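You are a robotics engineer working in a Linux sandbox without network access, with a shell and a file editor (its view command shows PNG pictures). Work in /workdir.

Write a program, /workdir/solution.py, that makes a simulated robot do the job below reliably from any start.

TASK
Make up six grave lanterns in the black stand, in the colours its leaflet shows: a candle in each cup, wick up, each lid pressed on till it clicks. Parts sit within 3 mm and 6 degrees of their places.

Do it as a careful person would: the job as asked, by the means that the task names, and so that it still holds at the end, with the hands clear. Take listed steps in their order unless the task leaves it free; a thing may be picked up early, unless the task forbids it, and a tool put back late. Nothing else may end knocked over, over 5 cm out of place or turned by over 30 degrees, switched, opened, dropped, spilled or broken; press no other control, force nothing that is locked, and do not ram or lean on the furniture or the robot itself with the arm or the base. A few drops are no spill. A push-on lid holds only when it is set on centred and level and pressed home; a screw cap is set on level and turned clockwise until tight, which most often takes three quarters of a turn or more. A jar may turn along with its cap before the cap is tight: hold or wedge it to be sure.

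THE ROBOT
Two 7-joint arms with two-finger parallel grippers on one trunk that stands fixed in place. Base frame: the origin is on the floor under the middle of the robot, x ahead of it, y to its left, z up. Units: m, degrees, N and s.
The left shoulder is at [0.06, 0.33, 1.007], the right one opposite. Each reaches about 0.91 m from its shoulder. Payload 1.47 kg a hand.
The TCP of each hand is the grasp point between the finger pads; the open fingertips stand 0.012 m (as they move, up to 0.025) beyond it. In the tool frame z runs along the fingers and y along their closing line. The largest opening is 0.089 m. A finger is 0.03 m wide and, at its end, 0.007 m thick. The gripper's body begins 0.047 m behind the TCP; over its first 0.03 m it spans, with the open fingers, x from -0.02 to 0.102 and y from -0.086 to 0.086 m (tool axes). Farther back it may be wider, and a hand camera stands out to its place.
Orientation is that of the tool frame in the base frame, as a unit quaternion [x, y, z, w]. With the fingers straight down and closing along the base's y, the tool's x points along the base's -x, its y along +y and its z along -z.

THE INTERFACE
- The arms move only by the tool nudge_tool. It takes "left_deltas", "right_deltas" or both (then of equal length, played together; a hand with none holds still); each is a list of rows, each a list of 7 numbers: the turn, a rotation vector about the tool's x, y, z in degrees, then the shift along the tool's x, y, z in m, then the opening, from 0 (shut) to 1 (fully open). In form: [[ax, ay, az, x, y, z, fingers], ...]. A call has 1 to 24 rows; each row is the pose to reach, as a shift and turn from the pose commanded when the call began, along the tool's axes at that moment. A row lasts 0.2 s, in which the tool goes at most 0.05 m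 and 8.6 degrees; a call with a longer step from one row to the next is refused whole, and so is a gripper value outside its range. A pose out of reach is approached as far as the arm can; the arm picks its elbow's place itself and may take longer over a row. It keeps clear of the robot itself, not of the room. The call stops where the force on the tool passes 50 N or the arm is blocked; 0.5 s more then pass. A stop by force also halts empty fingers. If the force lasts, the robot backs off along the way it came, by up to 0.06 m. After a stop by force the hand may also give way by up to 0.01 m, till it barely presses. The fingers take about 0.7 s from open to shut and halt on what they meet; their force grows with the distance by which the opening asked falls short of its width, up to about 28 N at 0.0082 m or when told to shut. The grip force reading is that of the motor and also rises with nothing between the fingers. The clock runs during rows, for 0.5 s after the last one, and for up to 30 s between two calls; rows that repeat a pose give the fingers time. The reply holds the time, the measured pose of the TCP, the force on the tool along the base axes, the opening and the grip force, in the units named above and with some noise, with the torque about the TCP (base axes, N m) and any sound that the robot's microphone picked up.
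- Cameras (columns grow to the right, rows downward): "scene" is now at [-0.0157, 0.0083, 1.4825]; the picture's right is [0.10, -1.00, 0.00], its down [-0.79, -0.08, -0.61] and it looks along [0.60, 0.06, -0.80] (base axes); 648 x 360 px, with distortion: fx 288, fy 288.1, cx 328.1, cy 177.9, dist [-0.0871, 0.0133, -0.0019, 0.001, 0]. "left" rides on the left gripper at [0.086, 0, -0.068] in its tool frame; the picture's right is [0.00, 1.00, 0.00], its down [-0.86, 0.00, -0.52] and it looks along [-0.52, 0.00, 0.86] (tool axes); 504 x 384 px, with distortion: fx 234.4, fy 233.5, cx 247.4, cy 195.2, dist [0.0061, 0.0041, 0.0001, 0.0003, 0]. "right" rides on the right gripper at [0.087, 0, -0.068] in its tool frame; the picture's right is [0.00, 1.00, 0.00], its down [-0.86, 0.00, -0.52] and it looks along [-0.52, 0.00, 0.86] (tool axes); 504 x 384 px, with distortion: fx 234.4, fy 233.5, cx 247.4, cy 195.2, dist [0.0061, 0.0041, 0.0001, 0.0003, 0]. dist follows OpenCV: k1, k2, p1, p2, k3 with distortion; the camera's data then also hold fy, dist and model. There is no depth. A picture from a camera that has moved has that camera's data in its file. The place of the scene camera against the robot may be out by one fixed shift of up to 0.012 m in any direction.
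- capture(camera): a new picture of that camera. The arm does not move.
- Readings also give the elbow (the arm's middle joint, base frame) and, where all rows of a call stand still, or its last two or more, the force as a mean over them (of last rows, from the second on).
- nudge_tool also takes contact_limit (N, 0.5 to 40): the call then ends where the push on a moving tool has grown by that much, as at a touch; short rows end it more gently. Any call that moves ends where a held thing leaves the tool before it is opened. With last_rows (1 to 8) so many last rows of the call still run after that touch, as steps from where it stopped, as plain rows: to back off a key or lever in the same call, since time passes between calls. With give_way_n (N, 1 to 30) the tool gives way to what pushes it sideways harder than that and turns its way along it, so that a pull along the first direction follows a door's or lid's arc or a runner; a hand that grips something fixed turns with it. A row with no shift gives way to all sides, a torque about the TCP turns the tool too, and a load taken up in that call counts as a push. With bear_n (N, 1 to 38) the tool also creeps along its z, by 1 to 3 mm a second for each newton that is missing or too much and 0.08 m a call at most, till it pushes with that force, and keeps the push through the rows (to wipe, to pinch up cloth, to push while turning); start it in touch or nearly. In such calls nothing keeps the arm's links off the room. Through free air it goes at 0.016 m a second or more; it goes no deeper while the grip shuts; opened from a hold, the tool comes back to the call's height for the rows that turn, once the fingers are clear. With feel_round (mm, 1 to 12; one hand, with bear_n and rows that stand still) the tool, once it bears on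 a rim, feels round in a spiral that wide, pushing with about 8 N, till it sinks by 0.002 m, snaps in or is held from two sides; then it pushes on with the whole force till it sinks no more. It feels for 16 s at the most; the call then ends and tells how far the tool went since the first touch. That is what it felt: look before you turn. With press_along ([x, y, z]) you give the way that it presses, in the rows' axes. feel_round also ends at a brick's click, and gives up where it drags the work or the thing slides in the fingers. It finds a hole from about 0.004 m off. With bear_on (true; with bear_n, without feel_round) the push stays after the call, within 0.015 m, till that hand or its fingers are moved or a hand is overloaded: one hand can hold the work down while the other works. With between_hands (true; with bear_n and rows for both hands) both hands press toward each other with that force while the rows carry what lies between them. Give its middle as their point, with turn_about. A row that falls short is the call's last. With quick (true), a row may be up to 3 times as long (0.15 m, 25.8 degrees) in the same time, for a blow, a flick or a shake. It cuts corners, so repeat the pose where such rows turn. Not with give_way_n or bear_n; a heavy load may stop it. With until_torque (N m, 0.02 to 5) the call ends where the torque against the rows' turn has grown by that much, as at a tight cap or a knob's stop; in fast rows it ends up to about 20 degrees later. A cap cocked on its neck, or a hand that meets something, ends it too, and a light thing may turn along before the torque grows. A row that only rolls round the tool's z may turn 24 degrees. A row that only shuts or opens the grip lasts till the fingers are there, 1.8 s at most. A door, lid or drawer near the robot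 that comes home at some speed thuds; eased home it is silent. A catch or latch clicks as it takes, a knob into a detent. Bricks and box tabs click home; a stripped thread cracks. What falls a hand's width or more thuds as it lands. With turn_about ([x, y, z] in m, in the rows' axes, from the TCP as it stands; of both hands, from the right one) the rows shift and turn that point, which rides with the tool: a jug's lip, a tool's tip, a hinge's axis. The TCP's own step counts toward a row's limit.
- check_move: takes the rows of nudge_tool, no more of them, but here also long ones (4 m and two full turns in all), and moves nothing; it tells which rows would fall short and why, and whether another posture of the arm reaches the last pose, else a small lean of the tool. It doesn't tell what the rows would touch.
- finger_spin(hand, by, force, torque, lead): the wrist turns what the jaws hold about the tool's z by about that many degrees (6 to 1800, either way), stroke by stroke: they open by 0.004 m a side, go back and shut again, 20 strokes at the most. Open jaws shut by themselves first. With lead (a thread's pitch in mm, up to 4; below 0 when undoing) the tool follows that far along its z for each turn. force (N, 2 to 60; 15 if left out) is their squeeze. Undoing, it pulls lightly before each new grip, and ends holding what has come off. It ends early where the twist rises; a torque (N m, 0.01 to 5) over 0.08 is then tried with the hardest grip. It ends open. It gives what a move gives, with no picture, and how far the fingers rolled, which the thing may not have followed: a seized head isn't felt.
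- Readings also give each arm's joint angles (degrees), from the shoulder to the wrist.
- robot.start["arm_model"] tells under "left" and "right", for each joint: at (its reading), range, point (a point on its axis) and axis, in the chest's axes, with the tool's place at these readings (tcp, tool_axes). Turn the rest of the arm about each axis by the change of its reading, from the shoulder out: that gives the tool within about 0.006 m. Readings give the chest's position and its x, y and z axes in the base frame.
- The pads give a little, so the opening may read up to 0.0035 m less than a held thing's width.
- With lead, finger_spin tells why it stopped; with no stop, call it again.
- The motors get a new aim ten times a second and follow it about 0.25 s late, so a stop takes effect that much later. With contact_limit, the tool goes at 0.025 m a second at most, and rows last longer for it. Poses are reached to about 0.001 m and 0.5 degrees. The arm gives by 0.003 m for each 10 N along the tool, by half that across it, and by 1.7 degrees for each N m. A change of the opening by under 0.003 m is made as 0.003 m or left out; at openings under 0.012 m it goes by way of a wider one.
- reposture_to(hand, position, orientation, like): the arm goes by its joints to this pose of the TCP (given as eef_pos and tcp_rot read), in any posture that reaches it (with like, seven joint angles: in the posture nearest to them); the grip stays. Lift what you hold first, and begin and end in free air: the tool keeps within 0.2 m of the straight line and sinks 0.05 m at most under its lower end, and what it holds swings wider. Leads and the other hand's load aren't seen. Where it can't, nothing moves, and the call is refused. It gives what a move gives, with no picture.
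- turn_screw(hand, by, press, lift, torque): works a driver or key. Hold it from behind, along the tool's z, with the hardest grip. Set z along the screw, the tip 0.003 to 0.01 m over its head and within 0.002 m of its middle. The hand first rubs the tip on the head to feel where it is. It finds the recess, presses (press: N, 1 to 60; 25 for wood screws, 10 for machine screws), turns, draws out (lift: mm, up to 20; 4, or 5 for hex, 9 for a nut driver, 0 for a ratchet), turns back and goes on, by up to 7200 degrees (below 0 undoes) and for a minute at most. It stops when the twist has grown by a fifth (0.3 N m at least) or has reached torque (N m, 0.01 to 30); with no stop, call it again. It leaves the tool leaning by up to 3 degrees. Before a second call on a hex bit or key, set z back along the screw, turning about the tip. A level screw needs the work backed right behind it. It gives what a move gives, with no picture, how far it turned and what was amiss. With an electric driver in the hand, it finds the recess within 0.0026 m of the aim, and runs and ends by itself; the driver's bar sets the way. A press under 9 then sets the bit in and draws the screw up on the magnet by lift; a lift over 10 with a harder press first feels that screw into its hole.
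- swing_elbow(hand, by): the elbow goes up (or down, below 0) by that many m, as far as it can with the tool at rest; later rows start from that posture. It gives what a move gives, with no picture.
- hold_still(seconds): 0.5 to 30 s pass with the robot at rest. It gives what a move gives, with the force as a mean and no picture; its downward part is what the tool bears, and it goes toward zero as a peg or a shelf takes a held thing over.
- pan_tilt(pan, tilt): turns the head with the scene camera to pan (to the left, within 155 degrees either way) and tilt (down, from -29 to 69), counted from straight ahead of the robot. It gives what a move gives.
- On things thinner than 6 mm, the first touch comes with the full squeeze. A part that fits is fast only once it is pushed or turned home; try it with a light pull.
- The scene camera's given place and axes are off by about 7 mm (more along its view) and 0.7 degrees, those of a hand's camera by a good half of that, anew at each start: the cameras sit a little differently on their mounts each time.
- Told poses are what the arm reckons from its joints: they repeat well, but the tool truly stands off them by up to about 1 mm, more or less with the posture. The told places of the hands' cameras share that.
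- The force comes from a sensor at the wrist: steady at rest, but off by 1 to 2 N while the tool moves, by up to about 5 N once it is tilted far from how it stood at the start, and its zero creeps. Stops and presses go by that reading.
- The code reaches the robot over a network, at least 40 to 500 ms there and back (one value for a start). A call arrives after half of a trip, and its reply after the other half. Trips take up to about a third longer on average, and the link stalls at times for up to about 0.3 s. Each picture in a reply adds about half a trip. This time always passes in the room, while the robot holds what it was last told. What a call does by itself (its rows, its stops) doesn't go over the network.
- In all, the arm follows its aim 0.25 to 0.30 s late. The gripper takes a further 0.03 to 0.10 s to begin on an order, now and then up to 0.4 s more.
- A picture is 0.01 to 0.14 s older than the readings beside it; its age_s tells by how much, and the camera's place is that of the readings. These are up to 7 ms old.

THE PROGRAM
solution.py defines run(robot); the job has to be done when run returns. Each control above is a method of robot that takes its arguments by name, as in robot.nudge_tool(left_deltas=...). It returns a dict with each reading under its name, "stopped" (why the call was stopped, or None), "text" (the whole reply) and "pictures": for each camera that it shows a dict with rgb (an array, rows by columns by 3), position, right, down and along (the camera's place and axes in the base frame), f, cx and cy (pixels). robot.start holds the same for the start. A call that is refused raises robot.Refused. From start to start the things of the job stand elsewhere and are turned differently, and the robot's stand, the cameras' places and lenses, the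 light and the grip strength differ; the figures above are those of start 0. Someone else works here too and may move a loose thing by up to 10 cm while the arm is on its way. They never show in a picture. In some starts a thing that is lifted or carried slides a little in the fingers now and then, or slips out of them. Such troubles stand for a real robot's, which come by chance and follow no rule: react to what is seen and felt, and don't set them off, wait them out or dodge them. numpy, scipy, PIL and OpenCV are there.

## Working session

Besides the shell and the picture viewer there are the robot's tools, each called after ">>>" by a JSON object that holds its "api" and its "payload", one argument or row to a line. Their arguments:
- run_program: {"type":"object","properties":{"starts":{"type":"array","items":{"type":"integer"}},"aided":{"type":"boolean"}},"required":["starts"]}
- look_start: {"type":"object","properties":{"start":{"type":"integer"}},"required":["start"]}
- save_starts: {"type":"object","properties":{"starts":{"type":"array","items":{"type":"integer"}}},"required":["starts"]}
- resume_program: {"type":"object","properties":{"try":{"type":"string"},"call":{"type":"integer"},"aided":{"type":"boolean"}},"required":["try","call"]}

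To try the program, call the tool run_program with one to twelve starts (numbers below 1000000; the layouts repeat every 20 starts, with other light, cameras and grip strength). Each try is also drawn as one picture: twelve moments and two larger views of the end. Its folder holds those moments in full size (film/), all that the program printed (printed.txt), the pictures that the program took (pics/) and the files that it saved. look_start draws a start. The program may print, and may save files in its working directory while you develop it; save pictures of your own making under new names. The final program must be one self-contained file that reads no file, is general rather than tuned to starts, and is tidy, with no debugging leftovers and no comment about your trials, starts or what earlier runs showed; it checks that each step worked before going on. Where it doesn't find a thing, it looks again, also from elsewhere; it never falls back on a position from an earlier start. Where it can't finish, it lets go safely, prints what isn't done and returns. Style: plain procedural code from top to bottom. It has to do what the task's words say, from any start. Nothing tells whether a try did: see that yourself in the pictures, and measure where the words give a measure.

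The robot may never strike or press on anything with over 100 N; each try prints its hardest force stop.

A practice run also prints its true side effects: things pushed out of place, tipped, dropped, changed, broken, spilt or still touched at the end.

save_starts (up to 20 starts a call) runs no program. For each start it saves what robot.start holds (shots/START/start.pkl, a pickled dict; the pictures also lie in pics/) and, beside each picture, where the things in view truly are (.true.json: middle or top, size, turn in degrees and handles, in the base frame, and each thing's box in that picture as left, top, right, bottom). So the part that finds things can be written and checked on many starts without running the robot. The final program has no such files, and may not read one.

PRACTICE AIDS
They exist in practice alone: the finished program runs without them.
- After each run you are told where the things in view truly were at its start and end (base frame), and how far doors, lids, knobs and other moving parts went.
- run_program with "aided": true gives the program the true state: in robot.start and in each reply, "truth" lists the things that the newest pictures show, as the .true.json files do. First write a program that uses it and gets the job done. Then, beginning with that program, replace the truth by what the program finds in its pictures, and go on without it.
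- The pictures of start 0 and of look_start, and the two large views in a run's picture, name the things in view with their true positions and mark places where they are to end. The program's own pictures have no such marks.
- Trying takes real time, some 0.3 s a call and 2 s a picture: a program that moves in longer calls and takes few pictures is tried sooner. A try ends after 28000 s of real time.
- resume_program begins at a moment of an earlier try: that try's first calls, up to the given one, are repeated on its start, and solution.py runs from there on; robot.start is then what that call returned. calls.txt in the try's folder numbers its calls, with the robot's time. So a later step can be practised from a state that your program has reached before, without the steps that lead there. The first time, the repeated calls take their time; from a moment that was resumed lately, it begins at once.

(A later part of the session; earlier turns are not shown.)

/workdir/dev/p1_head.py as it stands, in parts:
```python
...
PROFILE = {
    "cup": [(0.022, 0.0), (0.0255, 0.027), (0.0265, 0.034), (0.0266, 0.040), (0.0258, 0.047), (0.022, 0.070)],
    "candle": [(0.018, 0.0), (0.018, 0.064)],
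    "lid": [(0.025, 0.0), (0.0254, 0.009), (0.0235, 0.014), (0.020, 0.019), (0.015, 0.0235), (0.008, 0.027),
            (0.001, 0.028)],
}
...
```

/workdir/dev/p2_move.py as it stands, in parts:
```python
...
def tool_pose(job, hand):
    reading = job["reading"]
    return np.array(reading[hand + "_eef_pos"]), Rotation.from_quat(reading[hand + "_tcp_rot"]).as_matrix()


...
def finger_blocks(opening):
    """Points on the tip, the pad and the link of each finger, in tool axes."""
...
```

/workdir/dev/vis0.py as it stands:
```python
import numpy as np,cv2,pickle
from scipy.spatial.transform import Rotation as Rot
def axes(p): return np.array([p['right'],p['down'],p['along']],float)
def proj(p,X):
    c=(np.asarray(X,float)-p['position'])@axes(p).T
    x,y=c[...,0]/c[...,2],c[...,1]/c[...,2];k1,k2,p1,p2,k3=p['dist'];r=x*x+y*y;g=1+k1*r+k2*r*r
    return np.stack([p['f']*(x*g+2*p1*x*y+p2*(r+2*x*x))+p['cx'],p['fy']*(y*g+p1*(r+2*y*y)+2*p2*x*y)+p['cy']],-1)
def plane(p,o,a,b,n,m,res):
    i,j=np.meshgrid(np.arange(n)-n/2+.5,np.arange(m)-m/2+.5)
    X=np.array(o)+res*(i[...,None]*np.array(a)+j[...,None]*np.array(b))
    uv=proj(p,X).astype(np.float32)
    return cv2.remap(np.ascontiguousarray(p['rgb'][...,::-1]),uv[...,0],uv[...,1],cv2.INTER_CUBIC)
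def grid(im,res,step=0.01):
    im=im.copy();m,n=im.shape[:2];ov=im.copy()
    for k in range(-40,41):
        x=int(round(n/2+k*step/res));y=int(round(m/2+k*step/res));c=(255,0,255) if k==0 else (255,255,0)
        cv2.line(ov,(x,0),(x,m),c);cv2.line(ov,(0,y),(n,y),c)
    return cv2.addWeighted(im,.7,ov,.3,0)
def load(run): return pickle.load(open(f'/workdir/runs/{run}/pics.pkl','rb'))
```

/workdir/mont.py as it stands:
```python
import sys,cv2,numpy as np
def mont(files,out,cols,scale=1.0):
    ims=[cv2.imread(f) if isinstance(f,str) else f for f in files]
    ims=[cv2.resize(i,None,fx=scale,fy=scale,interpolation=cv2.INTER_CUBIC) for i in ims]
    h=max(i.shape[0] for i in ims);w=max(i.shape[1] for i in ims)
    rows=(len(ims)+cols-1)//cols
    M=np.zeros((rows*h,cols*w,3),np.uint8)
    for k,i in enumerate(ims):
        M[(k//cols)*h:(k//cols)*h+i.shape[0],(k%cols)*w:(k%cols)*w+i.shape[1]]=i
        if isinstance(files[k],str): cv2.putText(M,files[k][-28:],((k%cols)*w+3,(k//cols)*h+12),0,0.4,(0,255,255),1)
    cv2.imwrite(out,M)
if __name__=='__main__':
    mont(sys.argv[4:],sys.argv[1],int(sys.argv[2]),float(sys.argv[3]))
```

>>> {"api": "run_program", "payload": {
  "starts": [0,3,7,12,16,19,14,2],
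  "aided": true
}}

```text
start 0: the program ran to its end; ended at 498 s after 339 calls; force stops 0; side effects: none; picture: runs/009_start0/film.png
truly, at the start (base frame, m): lantern stand middle [0.569, 0.067, 0.771], turned -81.0 degrees; red lantern cup middle [0.352, 0.388, 0.777], turned -88.0 degrees; wax candle middle [0.765, 0.357, 0.778], turned 83.0 degrees; blue lantern cup middle [0.614, 0.258, 0.777], turned -8.0 degrees; wax candle middle [0.684, 0.323, 0.778], turned -95.0 degrees; red lantern cup middle [0.392, 0.26, 0.777], turned -159.0 degrees; wax candle middle [0.779, -0.202, 0.778], turned 83.0 degrees; yellow lantern cup middle [0.477, 0.272, 0.777], turned -79.0 degrees; wax candle middle [0.701, -0.176, 0.778], turned 18.0 degrees; red lantern cup middle [0.563, 0.378, 0.777], turned 69.0 degrees; wax candle middle [0.434, 0.101, 0.778], turned 1.0 degrees; yellow lantern cup middle [0.748, 0.454, 0.777], turned 164.0 degrees; wax candle middle [0.448, 0.011, 0.778], turned -170.0 degrees; lantern lid middle [0.421, -0.13, 0.756], turned 6.0 degrees; lantern lid middle [0.487, -0.201, 0.756], turned 8.0 degrees; lantern lid middle [0.552, -0.126, 0.756], turned 4.0 degrees
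truly, at the end (base frame, m): lantern stand middle [0.569, 0.066, 0.771], turned -81.0 degrees; red lantern cup middle [0.53, 0.06, 0.799], turned -149.0 degrees; wax candle middle [0.607, 0.073, 0.828], turned 53.0 degrees; blue lantern cup middle [0.608, 0.073, 0.823], turned -75.0 degrees; wax candle middle [0.597, 0.15, 0.828], turned -114.0 degrees; red lantern cup middle [0.621, -0.006, 0.823], turned -179.0 degrees; yellow lantern cup middle [0.542, -0.019, 0.799], turned -111.0 degrees; red lantern cup middle [0.596, 0.151, 0.823], turned 45.0 degrees; wax candle middle [0.518, 0.14, 0.804], turned -4.0 degrees; yellow lantern cup middle [0.518, 0.139, 0.799], turned 162.0 degrees; lantern lid middle [0.53, 0.06, 0.84], turned 27.0 degrees; lantern lid middle [0.542, -0.019, 0.84], turned 24.0 degrees; lantern lid middle [0.621, -0.006, 0.864], turned 26.0 degrees; lantern lid middle [0.544, -0.269, 0.756], turned -8.0 degrees; lantern lid middle [0.653, -0.103, 0.756], turned -56.0 degrees; lantern lid middle [0.635, -0.229, 0.756], turned -173.0 degrees
3. ] 0
touch -0.0 l t 486.8 [0.6216, -0.0059, 0.9032] F [-0.5, 0.4, -0.2] op 0.0 22.4 J [ -2  57  62  66 -48  82  22] stopped in row 7 ( 
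press -0.1 l t 489.0 [0.6228, -0.0071, 0.9031] F [-2.3, 2.2, 14.4] op 0.0 21.9 J [ -2  57  62  67 -48  82  22]  
press -1.1 l t 491.3 [0.6233, -0.0074, 0.9021] F [-4.8, 4.2, 25.1] op 0.0 22.5 J [ -2  57  62  67 -48  81  22]  snap
    pressed [ 0.3 -1.2 62. ] 0

start 3: the program ran to its end; ended at 548 s after 366 calls; force stops 0; side effects: none; picture: runs/009_start3/film.png
truly, at the start (base frame, m): lantern stand middle [0.581, -0.086, 0.778], turned -96.0 degrees; red lantern cup middle [0.557, 0.276, 0.784], turned -13.0 degrees; wax candle middle [0.717, 0.224, 0.785], turned -13.0 degrees; blue lantern cup middle [0.461, 0.201, 0.784], turned 28.0 degrees; wax candle middle [0.635, 0.258, 0.785], turned -81.0 degrees; red lantern cup middle [0.492, 0.101, 0.784], turned 166.0 degrees; wax candle middle [0.447, -0.175, 0.785], turned 55.0 degrees; yellow lantern cup middle [0.476, 0.285, 0.784], turned -176.0 degrees; wax candle middle [0.642, -0.401, 0.785], turned 103.0 degrees; red lantern cup middle [0.595, 0.181, 0.784], turned 119.0 degrees; wax candle middle [0.665, 0.092, 0.785], turned -22.0 degrees; yellow lantern cup middle [0.84, 0.2, 0.784], turned 68.0 degrees; wax candle middle [0.444, -0.013, 0.785], turned 88.0 degrees; lantern lid middle [0.455, -0.379, 0.763], turned -10.0 degrees; lantern lid middle [0.349, -0.417, 0.763], turned -43.0 degrees; lantern lid middle [0.409, -0.288, 0.763], turned 54.0 degrees
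truly, at the end (base frame, m): lantern stand middle [0.581, -0.086, 0.778], turned -96.0 degrees; red lantern cup middle [0.63, -0.011, 0.83], turned -73.0 degrees; blue lantern cup middle [0.621, -0.09, 0.83], turned -12.0 degrees; wax candle middle [0.542, -0.084, 0.811], turned -120.0 degrees; red lantern cup middle [0.612, -0.17, 0.83], turned 179.0 degrees; yellow lantern cup middle [0.55, -0.002, 0.806], turned 136.0 degrees; wax candle middle [0.621, -0.089, 0.835], turned 132.0 degrees; red lantern cup middle [0.542, -0.083, 0.806], turned 113.0 degrees; yellow lantern cup middle [0.533, -0.162, 0.806], turned 69.0 degrees; wax candle middle [0.613, -0.17, 0.835], turned 66.0 degrees; lantern lid middle [0.55, -0.002, 0.847], turned 31.0 degrees; lantern lid middle [0.63, -0.011, 0.871], turned 13.0 degrees; lantern lid middle [0.533, -0.162, 0.847], turned 69.0 degrees; lantern lid middle [0.724, -0.406, 0.763], turned -179.0 degrees; lantern lid middle [0.605, -0.267, 0.763], turned -162.0 degrees; lantern lid middle [0.52, -0.293, 0.763], turned -99.0 degrees
6 63. ] 0
touch -0.2 l t 534.5 [0.541, -0.1699, 0.8872] F [0.2, 0.0, 0.9] op 0.0 22.8 J [ 29  50  30  63 -25  68  12] stopped in row 7 ( 
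press -1.0 l t 536.8 [0.5418, -0.1709, 0.8864] F [-0.8, 1.7, 14.9] op 0.0 22.3 J [ 29  50  30  63 -25  68  12]  
press -1.2 l t 539.0 [0.5429, -0.1718, 0.8862] F [-3.3, 4.0, 25.9] op 0.0 22.3 J [ 29  50  30  62 -25  67  12]  snap
    pressed [-0.1 -2.6 62. ] 0

start 7: the program ran to its end; ended at 586 s after 358 calls; force stops 0; side effects: none; picture: runs/009_start7/film.png
truly, at the start (base frame, m): lantern stand middle [0.629, 0.034, 0.769], turned -107.0 degrees; red lantern cup middle [0.527, 0.319, 0.775], turned -91.0 degrees; wax candle middle [0.827, 0.297, 0.776], turned 41.0 degrees; blue lantern cup middle [0.563, 0.235, 0.775], turned -97.0 degrees; wax candle middle [0.749, 0.389, 0.776], turned -50.0 degrees; red lantern cup middle [0.594, 0.393, 0.775], turned -146.0 degrees; wax candle middle [0.745, -0.254, 0.776], turned 154.0 degrees; yellow lantern cup middle [0.482, 0.223, 0.775], turned -66.0 degrees; wax candle middle [0.527, -0.175, 0.776], turned 91.0 degrees; red lantern cup middle [0.726, 0.234, 0.775], turned 81.0 degrees; wax candle middle [0.431, 0.111, 0.776], turned 24.0 degrees; yellow lantern cup middle [0.651, 0.273, 0.775], turned -115.0 degrees; wax candle middle [0.474, 0.036, 0.776], turned 5.0 degrees; lantern lid middle [0.46, -0.137, 0.754], turned -108.0 degrees; lantern lid middle [0.397, -0.219, 0.754], turned -89.0 degrees; lantern lid middle [0.449, -0.047, 0.754], turned 127.0 degrees
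truly, at the end (base frame, m): lantern stand middle [0.629, 0.034, 0.769], turned -107.0 degrees; red lantern cup middle [0.591, 0.045, 0.797], turned -78.0 degrees; wax candle middle [0.667, 0.023, 0.826], turned 17.0 degrees; blue lantern cup middle [0.668, 0.022, 0.821], turned -133.0 degrees; red lantern cup middle [0.644, -0.054, 0.821], turned 165.0 degrees; yellow lantern cup middle [0.569, -0.031, 0.797], turned -107.0 degrees; wax candle middle [0.568, -0.03, 0.802], turned 105.0 degrees; red lantern cup middle [0.691, 0.098, 0.821], turned 70.0 degrees; yellow lantern cup middle [0.615, 0.122, 0.797], turned -132.0 degrees; wax candle middle [0.615, 0.121, 0.802], turned 17.0 degrees; lantern lid middle [0.644, -0.054, 0.862], turned -98.0 degrees; lantern lid middle [0.591, 0.045, 0.838], turned -89.0 degrees; lantern lid middle [0.691, 0.098, 0.862], turned 111.0 degrees; lantern lid middle [0.522, -0.271, 0.754], turned 62.0 degrees; lantern lid middle [0.651, -0.165, 0.754], turned -4.0 degrees; lantern lid middle [0.648, -0.253, 0.754], turned -138.0 degrees
0.5 l t 573.5 [0.6921, 0.0974, 0.9017] F [0.0, 0.0, 0.4] op 0.0 22.3 J [-139  -52  140   60   31   78  -53] stopped in row 7 ( 
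press 0.2 l t 575.9 [0.6933, 0.097, 0.9014] F [-2.4, 1.2, 14.5] op 0.0 21.8 J [-138  -52  140   60   32   77  -54]  
press -0.7 l t 578.3 [0.6932, 0.0971, 0.9005] F [-5.6, 1.3, 24.5] op 0.0 22.3 J [-138  -52  140   61   32   76  -54]  snap
    pressed [ 0.9  1.1 62. ] 0

start 12: the program ran to its end; ended at 545 s after 377 calls; force stops 0; side effects: none; picture: runs/009_start12/film.png
truly, at the start (base frame, m): lantern stand middle [0.642, 0.093, 0.776], turned -87.0 degrees; red lantern cup middle [0.82, 0.452, 0.782], turned -174.0 degrees; wax candle middle [0.742, 0.361, 0.783], turned 152.0 degrees; blue lantern cup middle [0.438, 0.425, 0.782], turned 131.0 degrees; wax candle middle [0.596, 0.37, 0.783], turned 175.0 degrees; red lantern cup middle [0.439, 0.23, 0.782], turned -75.0 degrees; wax candle middle [0.861, -0.161, 0.783], turned 162.0 degrees; yellow lantern cup middle [0.528, 0.404, 0.782], turned 105.0 degrees; wax candle middle [0.763, -0.161, 0.783], turned -50.0 degrees; red lantern cup middle [0.61, 0.295, 0.782], turned -76.0 degrees; wax candle middle [0.523, 0.274, 0.783], turned 100.0 degrees; yellow lantern cup middle [0.611, 0.475, 0.782], turned 166.0 degrees; wax candle middle [0.431, 0.05, 0.783], turned -22.0 degrees; lantern lid middle [0.465, -0.056, 0.761], turned -128.0 degrees; lantern lid middle [0.435, -0.185, 0.761], turned -156.0 degrees; lantern lid middle [0.559, -0.103, 0.761], turned -85.0 degrees
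truly, at the end (base frame, m): lantern stand middle [0.643, 0.093, 0.776], turned -87.0 degrees; red lantern cup middle [0.603, 0.091, 0.804], turned -178.0 degrees; blue lantern cup middle [0.683, 0.095, 0.828], turned 57.0 degrees; red lantern cup middle [0.678, 0.175, 0.828], turned -79.0 degrees; wax candle middle [0.688, 0.015, 0.833], turned 167.0 degrees; yellow lantern cup middle [0.608, 0.01, 0.804], turned 75.0 degrees; wax candle middle [0.604, 0.092, 0.809], turned -25.0 degrees; red lantern cup middle [0.687, 0.015, 0.828], turned -107.0 degrees; yellow lantern cup middle [0.598, 0.17, 0.804], turned 145.0 degrees; wax candle middle [0.598, 0.168, 0.809], turned -5.0 degrees; lantern lid middle [0.608, 0.01, 0.845], turned -121.0 degrees; lantern lid middle [0.683, 0.095, 0.869], turned -143.0 degrees; lantern lid middle [0.678, 0.175, 0.869], turned -88.0 degrees; lantern lid middle [0.521, -0.179, 0.761], turned -112.0 degrees; lantern lid middle [0.632, -0.09, 0.761], turned -90.0 degrees; lantern lid middle [0.623, -0.19, 0.761], turned 20.0 degrees
 l t 534.5 [0.6772, 0.1751, 0.9087] F [-0.9, -0.3, 1.6] op 0.0 21.9 J [-135  -45  132   75   33   74  -48] stopped in row 7 ( 
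press 0.3 l t 536.8 [0.6789, 0.1754, 0.9085] F [-3.1, 0.4, 14.5] op 0.0 23.1 J [-135  -45  132   75   34   73  -48]  
press -0.4 l t 539.0 [0.6796, 0.1751, 0.9078] F [-6.0, 0.9, 25.5] op 0.0 22.1 J [-135  -45  132   75   34   73  -48]  snap
    pressed [-0.9  2.  62. ] 0

start 16: the program ran to its end; ended at 522 s after 366 calls; force stops 0; side effects: none; picture: runs/009_start16/film.png
truly, at the start (base frame, m): lantern stand middle [0.564, 0.009, 0.765], turned -84.0 degrees; red lantern cup middle [0.421, 0.348, 0.771], turned 13.0 degrees; blue lantern cup middle [0.523, 0.193, 0.771], turned 95.0 degrees; wax candle middle [0.669, 0.254, 0.772], turned -59.0 degrees; red lantern cup middle [0.416, 0.206, 0.771], turned 110.0 degrees; wax candle middle [0.699, -0.274, 0.772], turned 180.0 degrees; yellow lantern cup middle [0.576, 0.416, 0.771], turned -98.0 degrees; wax candle middle [0.514, -0.286, 0.772], turned 77.0 degrees; red lantern cup middle [0.594, 0.202, 0.771], turned -86.0 degrees; wax candle middle [0.51, 0.288, 0.772], turned 103.0 degrees; yellow lantern cup middle [0.668, 0.34, 0.771], turned -107.0 degrees; wax candle middle [0.414, -0.03, 0.772], turned 100.0 degrees; lantern lid middle [0.534, -0.197, 0.75], turned -39.0 degrees; lantern lid middle [0.409, -0.159, 0.75], turned 45.0 degrees; lantern lid middle [0.389, 0.056, 0.75], turned -133.0 degrees; lantern lid middle [0.81, -0.242, 0.75], turned 128.0 degrees
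truly, at the end (base frame, m): lantern stand middle [0.564, 0.009, 0.765], turned -84.0 degrees; red lantern cup middle [0.612, -0.067, 0.817], turned -25.0 degrees; wax candle middle [0.533, -0.073, 0.798], turned 15.0 degrees; blue lantern cup middle [0.604, 0.013, 0.817], turned 41.0 degrees; wax candle middle [0.597, 0.093, 0.822], turned -78.0 degrees; red lantern cup middle [0.596, 0.092, 0.817], turned 105.0 degrees; wax candle middle [0.605, 0.013, 0.822], turned -156.0 degrees; yellow lantern cup middle [0.517, 0.085, 0.793], turned -114.0 degrees; red lantern cup middle [0.525, 0.005, 0.793], turned -38.0 degrees; yellow lantern cup middle [0.533, -0.074, 0.793], turned -109.0 degrees; lantern lid middle [0.517, 0.085, 0.834], turned -2.0 degrees; lantern lid middle [0.612, -0.067, 0.858], turned 64.0 degrees; lantern lid middle [0.525, 0.005, 0.834], turned -136.0 degrees; lantern lid middle [0.81, -0.242, 0.75], turned 128.0 degrees; lantern lid middle [0.684, -0.167, 0.75], turned 25.0 degrees; lantern lid middle [0.62, -0.25, 0.75], turned -80.0 degrees
   placed [ 0.1 -2.6 63. ] 0
touch 0.4 l t 509.2 [0.6129, -0.0657, 0.8976] F [0.1, 0.4, 4.0] op 0.0 17.2 J [ 14  54  43  58 -34  79  15]  
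press -0.2 l t 511.4 [0.6137, -0.0662, 0.897] F [-1.5, 1.7, 14.5] op 0.0 21.9 J [ 14  54  43  58 -34  78  15]  
press -0.9 l t 513.6 [0.6139, -0.0671, 0.8963] F [-4.7, 4.2, 25.7] op 0.0 21.6 J [ 14  54  43  58 -34  77  15]  snap
    pressed [ 0.1 -2.6 62. ] 0

start 19: the program ran to its end; ended at 524 s after 358 calls; force stops 0; side effects: none; picture: runs/009_start19/film.png
truly, at the start (base frame, m): lantern stand middle [0.586, 0.048, 0.768], turned 89.0 degrees; red lantern cup middle [0.779, 0.403, 0.774], turned -95.0 degrees; wax candle middle [0.619, 0.433, 0.775], turned -4.0 degrees; blue lantern cup middle [0.571, 0.286, 0.774], turned -85.0 degrees; wax candle middle [0.642, 0.334, 0.775], turned -44.0 degrees; red lantern cup middle [0.451, 0.003, 0.774], turned 17.0 degrees; wax candle middle [0.722, 0.048, 0.775], turned 88.0 degrees; yellow lantern cup middle [0.521, 0.395, 0.774], turned -98.0 degrees; wax candle middle [0.89, -0.247, 0.775], turned 54.0 degrees; red lantern cup middle [0.715, 0.171, 0.774], turned -78.0 degrees; wax candle middle [0.492, 0.243, 0.775], turned 170.0 degrees; yellow lantern cup middle [0.435, 0.374, 0.774], turned 2.0 degrees; wax candle middle [0.463, 0.161, 0.775], turned -172.0 degrees; lantern lid middle [0.426, -0.123, 0.753], turned 5.0 degrees; lantern lid middle [0.449, -0.257, 0.753], turned 12.0 degrees; lantern lid middle [0.552, -0.153, 0.753], turned -43.0 degrees
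truly, at the end (base frame, m): lantern stand middle [0.586, 0.048, 0.768], turned 89.0 degrees; red lantern cup middle [0.547, 0.129, 0.82], turned -134.0 degrees; wax candle middle [0.626, 0.126, 0.801], turned -34.0 degrees; blue lantern cup middle [0.546, 0.049, 0.82], turned -138.0 degrees; red lantern cup middle [0.625, 0.047, 0.796], turned -2.0 degrees; wax candle middle [0.625, 0.047, 0.801], turned 85.0 degrees; yellow lantern cup middle [0.625, -0.032, 0.796], turned -119.0 degrees; red lantern cup middle [0.545, -0.031, 0.82], turned -103.0 degrees; wax candle middle [0.548, 0.129, 0.825], turned 159.0 degrees; yellow lantern cup middle [0.627, 0.127, 0.796], turned -17.0 degrees; wax candle middle [0.624, -0.033, 0.801], turned -179.0 degrees; lantern lid middle [0.545, -0.031, 0.861], turned 9.0 degrees; lantern lid middle [0.547, 0.129, 0.861], turned 51.0 degrees; lantern lid middle [0.546, 0.049, 0.861], turned -19.0 degrees; lantern lid middle [0.529, -0.232, 0.753], turned 83.0 degrees; lantern lid middle [0.635, -0.166, 0.753], turned -81.0 degrees
3 64. ] 0
touch 0.6 r t 509.8 [0.5484, 0.1291, 0.9008] F [-0.3, -0.2, 0.9] op 0.0 19.9 J [ 13  61  64  59 -53  86  21] stopped in row 6 ( 
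press 0.2 r t 512.0 [0.5491, 0.1296, 0.9004] F [-1.3, -2.0, 15.7] op 0.0 18.8 J [ 13  61  64  60 -53  85  21]  
press -0.6 r t 514.3 [0.5496, 0.1295, 0.8996] F [-2.1, -5.5, 25.0] op 0.0 19.5 J [ 13  61  64  60 -53  84  21]  snap
    pressed [-0.4  2.3 62. ] 0

start 14: the program ran to its end; ended at 520 s after 359 calls; force stops 0; side effects: none; picture: runs/009_start14/film.png
truly, at the start (base frame, m): lantern stand middle [0.634, -0.072, 0.767], turned -89.0 degrees; red lantern cup middle [0.466, 0.297, 0.773], turned 173.0 degrees; wax candle middle [0.815, 0.215, 0.774], turned 93.0 degrees; blue lantern cup middle [0.492, -0.05, 0.773], turned 32.0 degrees; wax candle middle [0.733, 0.232, 0.774], turned -95.0 degrees; red lantern cup middle [0.6, 0.109, 0.773], turned 150.0 degrees; wax candle middle [0.719, -0.394, 0.774], turned 85.0 degrees; yellow lantern cup middle [0.51, 0.184, 0.773], turned -100.0 degrees; wax candle middle [0.616, -0.264, 0.774], turned -87.0 degrees; red lantern cup middle [0.686, 0.142, 0.773], turned -10.0 degrees; wax candle middle [0.48, 0.042, 0.774], turned -102.0 degrees; yellow lantern cup middle [0.623, 0.225, 0.773], turned -108.0 degrees; wax candle middle [0.449, -0.13, 0.774], turned 20.0 degrees; lantern lid middle [0.429, -0.213, 0.752], turned -75.0 degrees; lantern lid middle [0.425, -0.383, 0.752], turned -3.0 degrees; lantern lid middle [0.537, -0.298, 0.752], turned 83.0 degrees
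truly, at the end (base frame, m): lantern stand middle [0.634, -0.072, 0.767], turned -89.0 degrees; red lantern cup middle [0.675, -0.151, 0.819], turned 166.0 degrees; wax candle middle [0.673, 0.009, 0.824], turned 74.0 degrees; blue lantern cup middle [0.674, -0.07, 0.819], turned 24.0 degrees; red lantern cup middle [0.673, 0.009, 0.819], turned 120.0 degrees; wax candle middle [0.675, -0.072, 0.824], turned 114.0 degrees; yellow lantern cup middle [0.596, -0.152, 0.795], turned -120.0 degrees; wax candle middle [0.676, -0.151, 0.824], turned -83.0 degrees; red lantern cup middle [0.594, -0.073, 0.795], turned 9.0 degrees; wax candle middle [0.593, 0.008, 0.8], turned -99.0 degrees; yellow lantern cup middle [0.592, 0.008, 0.795], turned -111.0 degrees; wax candle middle [0.594, -0.152, 0.8], turned 7.0 degrees; lantern lid middle [0.594, -0.073, 0.837], turned -57.0 degrees; lantern lid middle [0.592, 0.008, 0.837], turned 48.0 degrees; lantern lid middle [0.674, -0.07, 0.861], turned 121.0 degrees; lantern lid middle [0.455, -0.298, 0.752], turned -132.0 degrees
r t 508.5 [0.5923, 0.0068, 0.8765] F [-0.1, -0.8, 0.9] op 0.0 22.6 J [-114  -47  130   80   36   70  -30] stopped in row 7 ( 
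press 1.1 r t 510.7 [0.5942, 0.0075, 0.8763] F [-2.6, -1.8, 15.0] op 0.0 21.8 J [-114  -47  130   80   37   69  -30]  
press 0.3 r t 512.9 [0.5954, 0.0086, 0.8755] F [-5.7, -3.0, 25.0] op 0.0 22.0 J [-114  -47  130   80   37   69  -30]  snap
    pressed [-0.6  2.7 63. ] 0

start 2: the program ran to its end; ended at 525 s after 346 calls; force stops 0; side effects: none; picture: runs/009_start2/film.png
truly, at the start (base frame, m): lantern stand middle [0.633, 0.089, 0.766], turned -94.0 degrees; red lantern cup middle [0.483, 0.357, 0.772], turned -118.0 degrees; wax candle middle [0.608, 0.358, 0.773], turned -96.0 degrees; blue lantern cup middle [0.564, 0.271, 0.772], turned -86.0 degrees; wax candle middle [0.893, 0.375, 0.773], turned 159.0 degrees; red lantern cup middle [0.483, 0.209, 0.772], turned -102.0 degrees; wax candle middle [0.71, -0.091, 0.773], turned 164.0 degrees; yellow lantern cup middle [0.802, 0.318, 0.772], turned 179.0 degrees; wax candle middle [0.641, -0.141, 0.773], turned -136.0 degrees; red lantern cup middle [0.639, 0.44, 0.772], turned -22.0 degrees; wax candle middle [0.49, 0.278, 0.773], turned -81.0 degrees; yellow lantern cup middle [0.658, 0.278, 0.772], turned -56.0 degrees; wax candle middle [0.452, 0.039, 0.773], turned -87.0 degrees; lantern lid middle [0.466, 0.132, 0.751], turned -178.0 degrees; lantern lid middle [0.458, -0.069, 0.751], turned -67.0 degrees; lantern lid middle [0.542, -0.109, 0.751], turned -111.0 degrees
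truly, at the end (base frame, m): lantern stand middle [0.634, 0.089, 0.766], turned -94.0 degrees; red lantern cup middle [0.594, 0.091, 0.794], turned -166.0 degrees; blue lantern cup middle [0.674, 0.086, 0.818], turned -95.0 degrees; red lantern cup middle [0.668, 0.007, 0.818], turned -125.0 degrees; wax candle middle [0.669, 0.005, 0.823], turned 176.0 degrees; yellow lantern cup middle [0.588, 0.012, 0.794], turned 170.0 degrees; wax candle middle [0.59, 0.013, 0.799], turned -119.0 degrees; red lantern cup middle [0.679, 0.166, 0.818], turned -68.0 degrees; wax candle middle [0.595, 0.09, 0.799], turned -102.0 degrees; yellow lantern cup middle [0.599, 0.172, 0.794], turned -49.0 degrees; wax candle middle [0.598, 0.173, 0.799], turned -70.0 degrees; lantern lid middle [0.588, 0.012, 0.835], turned 176.0 degrees; lantern lid middle [0.674, 0.086, 0.859], turned -63.0 degrees; lantern lid middle [0.679, 0.166, 0.859], turned -115.0 degrees; lantern lid middle [0.538, -0.183, 0.751], turned -92.0 degrees; lantern lid middle [0.438, -0.192, 0.751], turned 14.0 degrees
-1.  63. ] 0
touch 0.4 r t 513.4 [0.5882, 0.013, 0.8746] F [-1.0, 0.1, 0.6] op 0.0 22.1 J [  1  46  48  80 -35  69   9] stopped in row 7 ( 
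press 0.4 r t 515.6 [0.5901, 0.0144, 0.8746] F [-3.4, -2.8, 15.2] op 0.0 21.7 J [  1  46  47  80 -35  68   9]  
press -0.1 r t 517.9 [0.591, 0.0157, 0.8741] F [-4.5, -4.3, 24.5] op 0.0 21.8 J [  1  46  47  80 -35  68   9]  snap
    pressed [-0.7 -2.  62. ] 0
```

```bash
cd /workdir; for s in 0 3 7 12 16 19 14 2; do echo "-- $s"; grep -E "SLID|LOST|MOVED" runs/009_start$s/printed.txt | tr -s ' ' | cut -c1-100; grep "==" runs/009_start$s/printed.txt | awk '{for(i=1;i<=NF;i++) if($i=="cost" && $(i+1)>2.5) print}' | tr -s ' '; echo -n "down: "; grep -E "^down" runs/009_start$s/printed.txt | awk '{printf "%s ",$2}'; echo; grep -E "^press " runs/009_start$s/printed.txt | awk '{printf "%s ",($NF=="snap"?"S":".")}'; echo; done
```

```text
-- 0
down: 0.4 0.7 -0.1 0.2 -0.7 0.2 18.9 18.3 18.3 18.4 18.8 18.5 0.9 0.1 0.1 
. S . S . S 
-- 3
 lifted dev [-0.2 -0.2 -2.5] 1 0.0525 SLID
 above dev [-0.8 -0.2 1.1] 3 0.0515 SLID
down: 0.5 9.4 -0.5 0.6 1.7 -0.9 18.5 18.7 18.2 18.9 19.0 19.0 0.2 0.6 0.7 
. S . S . S 
-- 7
MOVED [0.527 0.319 0.74 ] [0.58 0.306 0.74 ]
down: 0.2 0.3 0.5 -0.5 0.0 8.3 19.2 19.2 18.8 19.6 19.2 19.5 0.7 1.1 -0.0 
. S . S . S 
-- 12
MOVED [ 0.861 -0.161 0.747] [ 0.864 -0.167 0.747]
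MOVED [ 0.864 -0.167 0.747] [ 0.865 -0.169 0.747]
 approach dev [ 0.2 -0.4 3.3] 0 0.05 SLID
 above dev [-0.3 -1.1 3.1] 0 0.05 SLID
down: 7.6 1.1 0.1 0.1 -0.7 -0.4 18.9 19.2 19.1 18.9 19.0 19.0 0.5 -2.5 0.8 
S . S . S 
-- 16
down: 0.2 0.6 0.1 0.3 -0.3 1.0 18.9 19.0 19.0 18.6 18.9 19.0 -0.0 0.1 -0.4 
S . S . S 
-- 19
MOVED [0.779 0.403 0.739] [0.719 0.37 0.739]
MOVED [0.719 0.37 0.739] [0.703 0.362 0.739]
 above dev [-0.1 0. 4.7] 1 0.0515 SLID
down: -0.2 4.5 0.4 7.9 0.8 -0.7 19.6 19.3 19.5 19.2 19.3 19.3 0.6 0.7 0.1 
. S . S . S 
-- 14
down: 0.6 9.6 7.8 7.0 0.3 -0.1 20.2 19.9 19.8 19.8 19.7 19.8 -0.2 0.2 0.5 
. S S . S 
-- 2
down: 0.4 -0.3 0.4 8.3 0.7 0.3 19.3 19.0 19.0 19.1 18.9 18.8 0.6 1.2 0.3 
. S . S . S 
```

```bash
cd /workdir/dev; cat > data.py <<'E'
import pickle,cv2,numpy as np,sys,glob
sys.path.insert(0,'/workdir')
from mont import mont
RUNS=['007_start10']+[f'009_start{s}' for s in (0,3,7,12,16,19,14,2)]
def log(run,tags=None):
    L=pickle.load(open(f'/workdir/runs/{run}/log.pkl','rb'))
    L=[p for p in L if tags is None or p['tag'] in tags or p['tag'].split()[0] in tags]
    for p in L: p['rgb']=cv2.imdecode(p['png'],1)
    return L
def bgr(p): return np.ascontiguousarray(p['rgb'][...,::-1])
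E
python3 - <<'E'
from data import *
from vis0 import proj
import json
exec(open('p1_head.py').read())
t=np.arange(24)*np.pi/12
H={}
for s in range(20):
    d=pickle.load(open(f'../shots/{s}/start.pkl','rb'));o=[]
    for c,p in d['pictures'].items():
        im=cv2.GaussianBlur(p['rgb'],(0,0),.8).astype(float)+4;a=np.log(im[...,0]/im[...,1]);b=np.log(im[...,2]/im[...,1])
        m=(a<-.1)&(a>-.45)&(b<.06)&(b>-.25)&(im[...,1]>80)
        ref=np.median(im[m],0);o.append(f'{np.median(a[m]):.2f},{np.median(b[m]):.2f},{ref[1]:.0f}')
        a-=np.median(a[m]);b-=np.median(b[m]);v=np.log(im.max(2)/ref[1])
        if c=='scene':continue
        H.setdefault('all',[]).append(np.stack([a,b,v],-1)[::3,::3].reshape(-1,3))
        for th in json.load(open(f'../shots/{s}/pics/000_{c}.true.json'))['things']:
            k=th['name'].split()[-1]
            if k in PROFILE and 'box' in th and th['box'][3]<235:
                X=np.vstack([np.stack([r*np.cos(t),r*np.sin(t),0*t+z],1) for r,z in PROFILE[k]])+[*th['centre'][:2],th['foot_top_z'][0]]
                M=np.zeros(a.shape,np.uint8);cv2.fillConvexPoly(M,cv2.convexHull(proj(p,X).astype(np.int32)),1);M=cv2.erode(M,np.ones((13,13)))>0
                H.setdefault(th['name'],[]).append(np.stack([a[M],b[M],v[M]],1))
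    if s<10:print(s,o)
for k,v in H.items():
    v=np.vstack(v);print(k,[np.percentile(v[:,i],[2,10,50,90,98]).round(2).tolist() for i in range(3)])
L=[log(r,['survey'])[i] for r,i in zip(RUNS,(0,1,5,1,0,4,2,6))]
mont([bgr(p) for p in L],'../tmp/a.png',4,.9)
E
```

```text
0 ['-0.13,-0.11,114', '-0.13,-0.09,136', '-0.13,-0.11,167']
1 ['-0.12,-0.14,131', '-0.12,-0.13,151', '-0.11,-0.14,159']
2 ['-0.13,-0.10,135', '-0.17,-0.05,160', '-0.14,-0.10,147']
3 ['-0.14,-0.10,122', '-0.17,-0.07,167', '-0.13,-0.09,154']
4 ['-0.16,-0.09,126', '-0.13,-0.07,156', '-0.15,-0.07,134']
5 ['-0.15,-0.11,123', '-0.13,-0.09,149', '-0.15,-0.07,137']
6 ['-0.13,-0.10,132', '-0.11,-0.14,156', '-0.11,-0.11,162']
7 ['-0.13,-0.12,119', '-0.12,-0.10,167', '-0.16,-0.07,164']
8 ['-0.14,-0.10,129', '-0.11,-0.11,158', '-0.14,-0.08,169']
9 ['-0.16,-0.08,110', '-0.17,-0.05,162', '-0.12,-0.10,135']
all [[-0.04, -0.0, 0.18, 0.42, 0.68], [-0.57, -0.11, -0.01, 0.07, 0.13], [-1.69, -1.11, -0.18, 0.12, 0.36]]
wax candle [[0.11, 0.12, 0.15, 0.19, 0.21], [-0.09, -0.05, 0.05, 0.1, 0.11], [-0.07, 0.08, 0.44, 0.54, 0.59]]
lantern lid [[0.13, 0.18, 0.33, 0.45, 0.52], [-0.99, -0.89, -0.72, -0.19, 0.04], [-0.37, -0.19, 0.13, 0.47, 0.55]]
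red lantern cup [[0.48, 1.26, 1.74, 2.53, 2.74], [-0.09, 0.04, 0.11, 0.25, 0.33], [-1.55, -1.24, -0.1, 0.22, 0.27]]
yellow lantern cup [[0.27, 0.32, 0.38, 0.65, 0.71], [-2.74, -2.41, -1.79, -1.26, -0.83], [-0.99, -0.84, 0.04, 0.39, 0.45]]
blue lantern cup [[-0.97, -0.8, -0.52, -0.31, -0.09], [0.56, 0.76, 0.9, 1.47, 1.59], [-1.51, -1.32, -0.17, 0.28, 0.32]]
```

View /workdir/tmp/a.png

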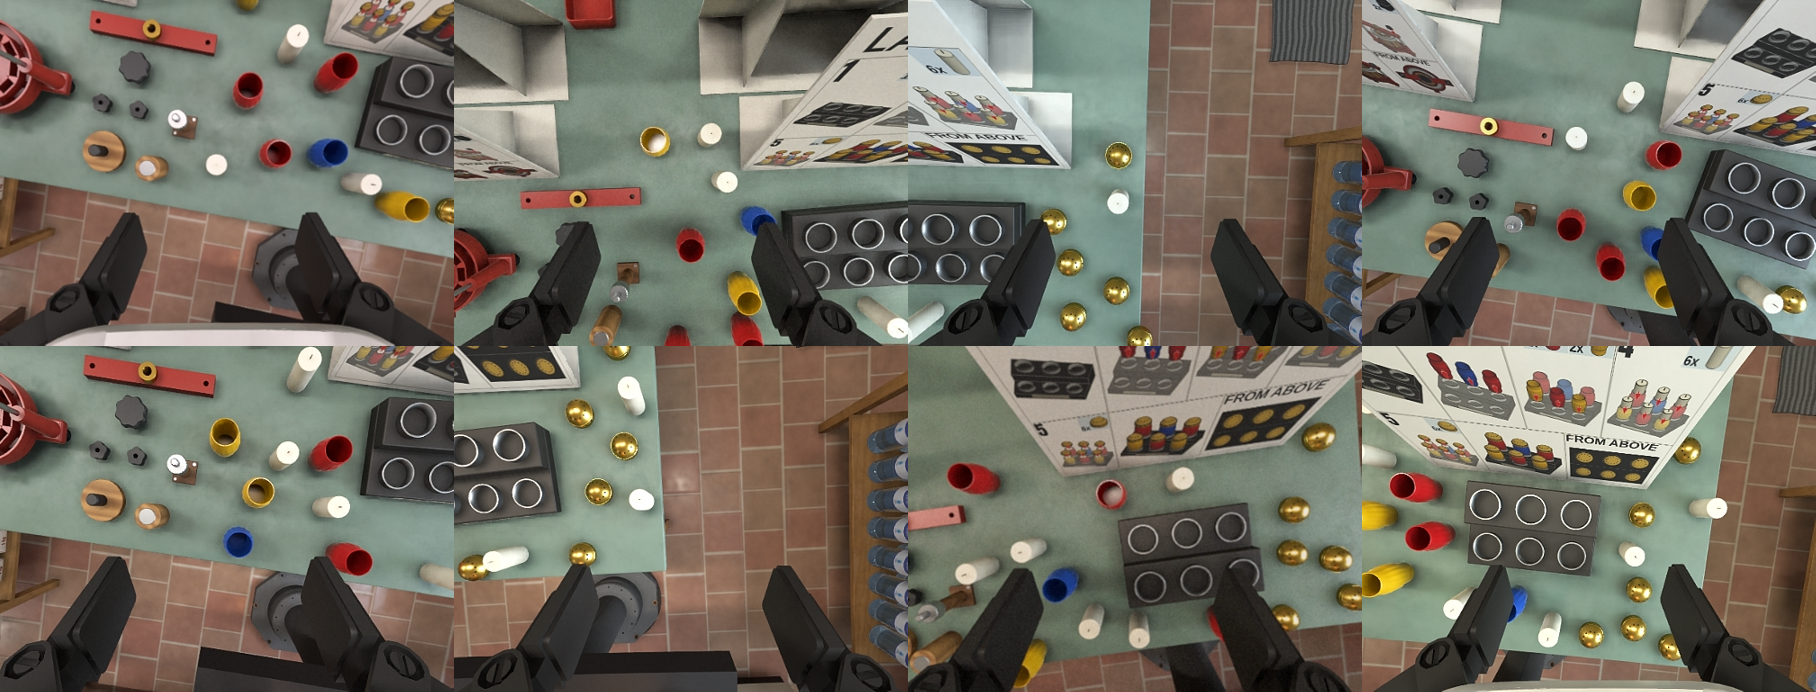

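```bash
cd /workdir/dev; rm ../tmp/*.png; python3 - <<'E'
from data import *
from vis0 import proj
for f in('p1_head','p2_move'):exec(open(f+'.py').read())
ims=[]
for run,h in((RUNS[2],'right'),(RUNS[1],'left'),(RUNS[5],'left')):
    L=[p for p in log(run,['survey','calib']) if p['cam']==h]
    m=np.mean([bgr(p) for p in L],0);m=(255*(m/255)**.6).astype(np.uint8)
    p=L[0];P,R=tool_pose(p,h)
    im=cv2.resize(m[215:375,60:190],None,fx=4,fy=4,interpolation=cv2.INTER_CUBIC)
    for q in np.vstack(finger_blocks(.0888)[1][:2]):
        u=(proj(p,P+R@q)-[60,215]+.5)*4;cv2.circle(im,tuple(u.astype(int)),2,(0,0,255),-1)
    ims.append(im);print((R.T@(p['position']-P)).round(4))
mont(ims,'../tmp/a.png',3)
E
```

```text
[ 0.0865  0.0012 -0.0679]
[ 0.0869 -0.0005 -0.067 ]
[ 0.0867 -0.0005 -0.067 ]
```

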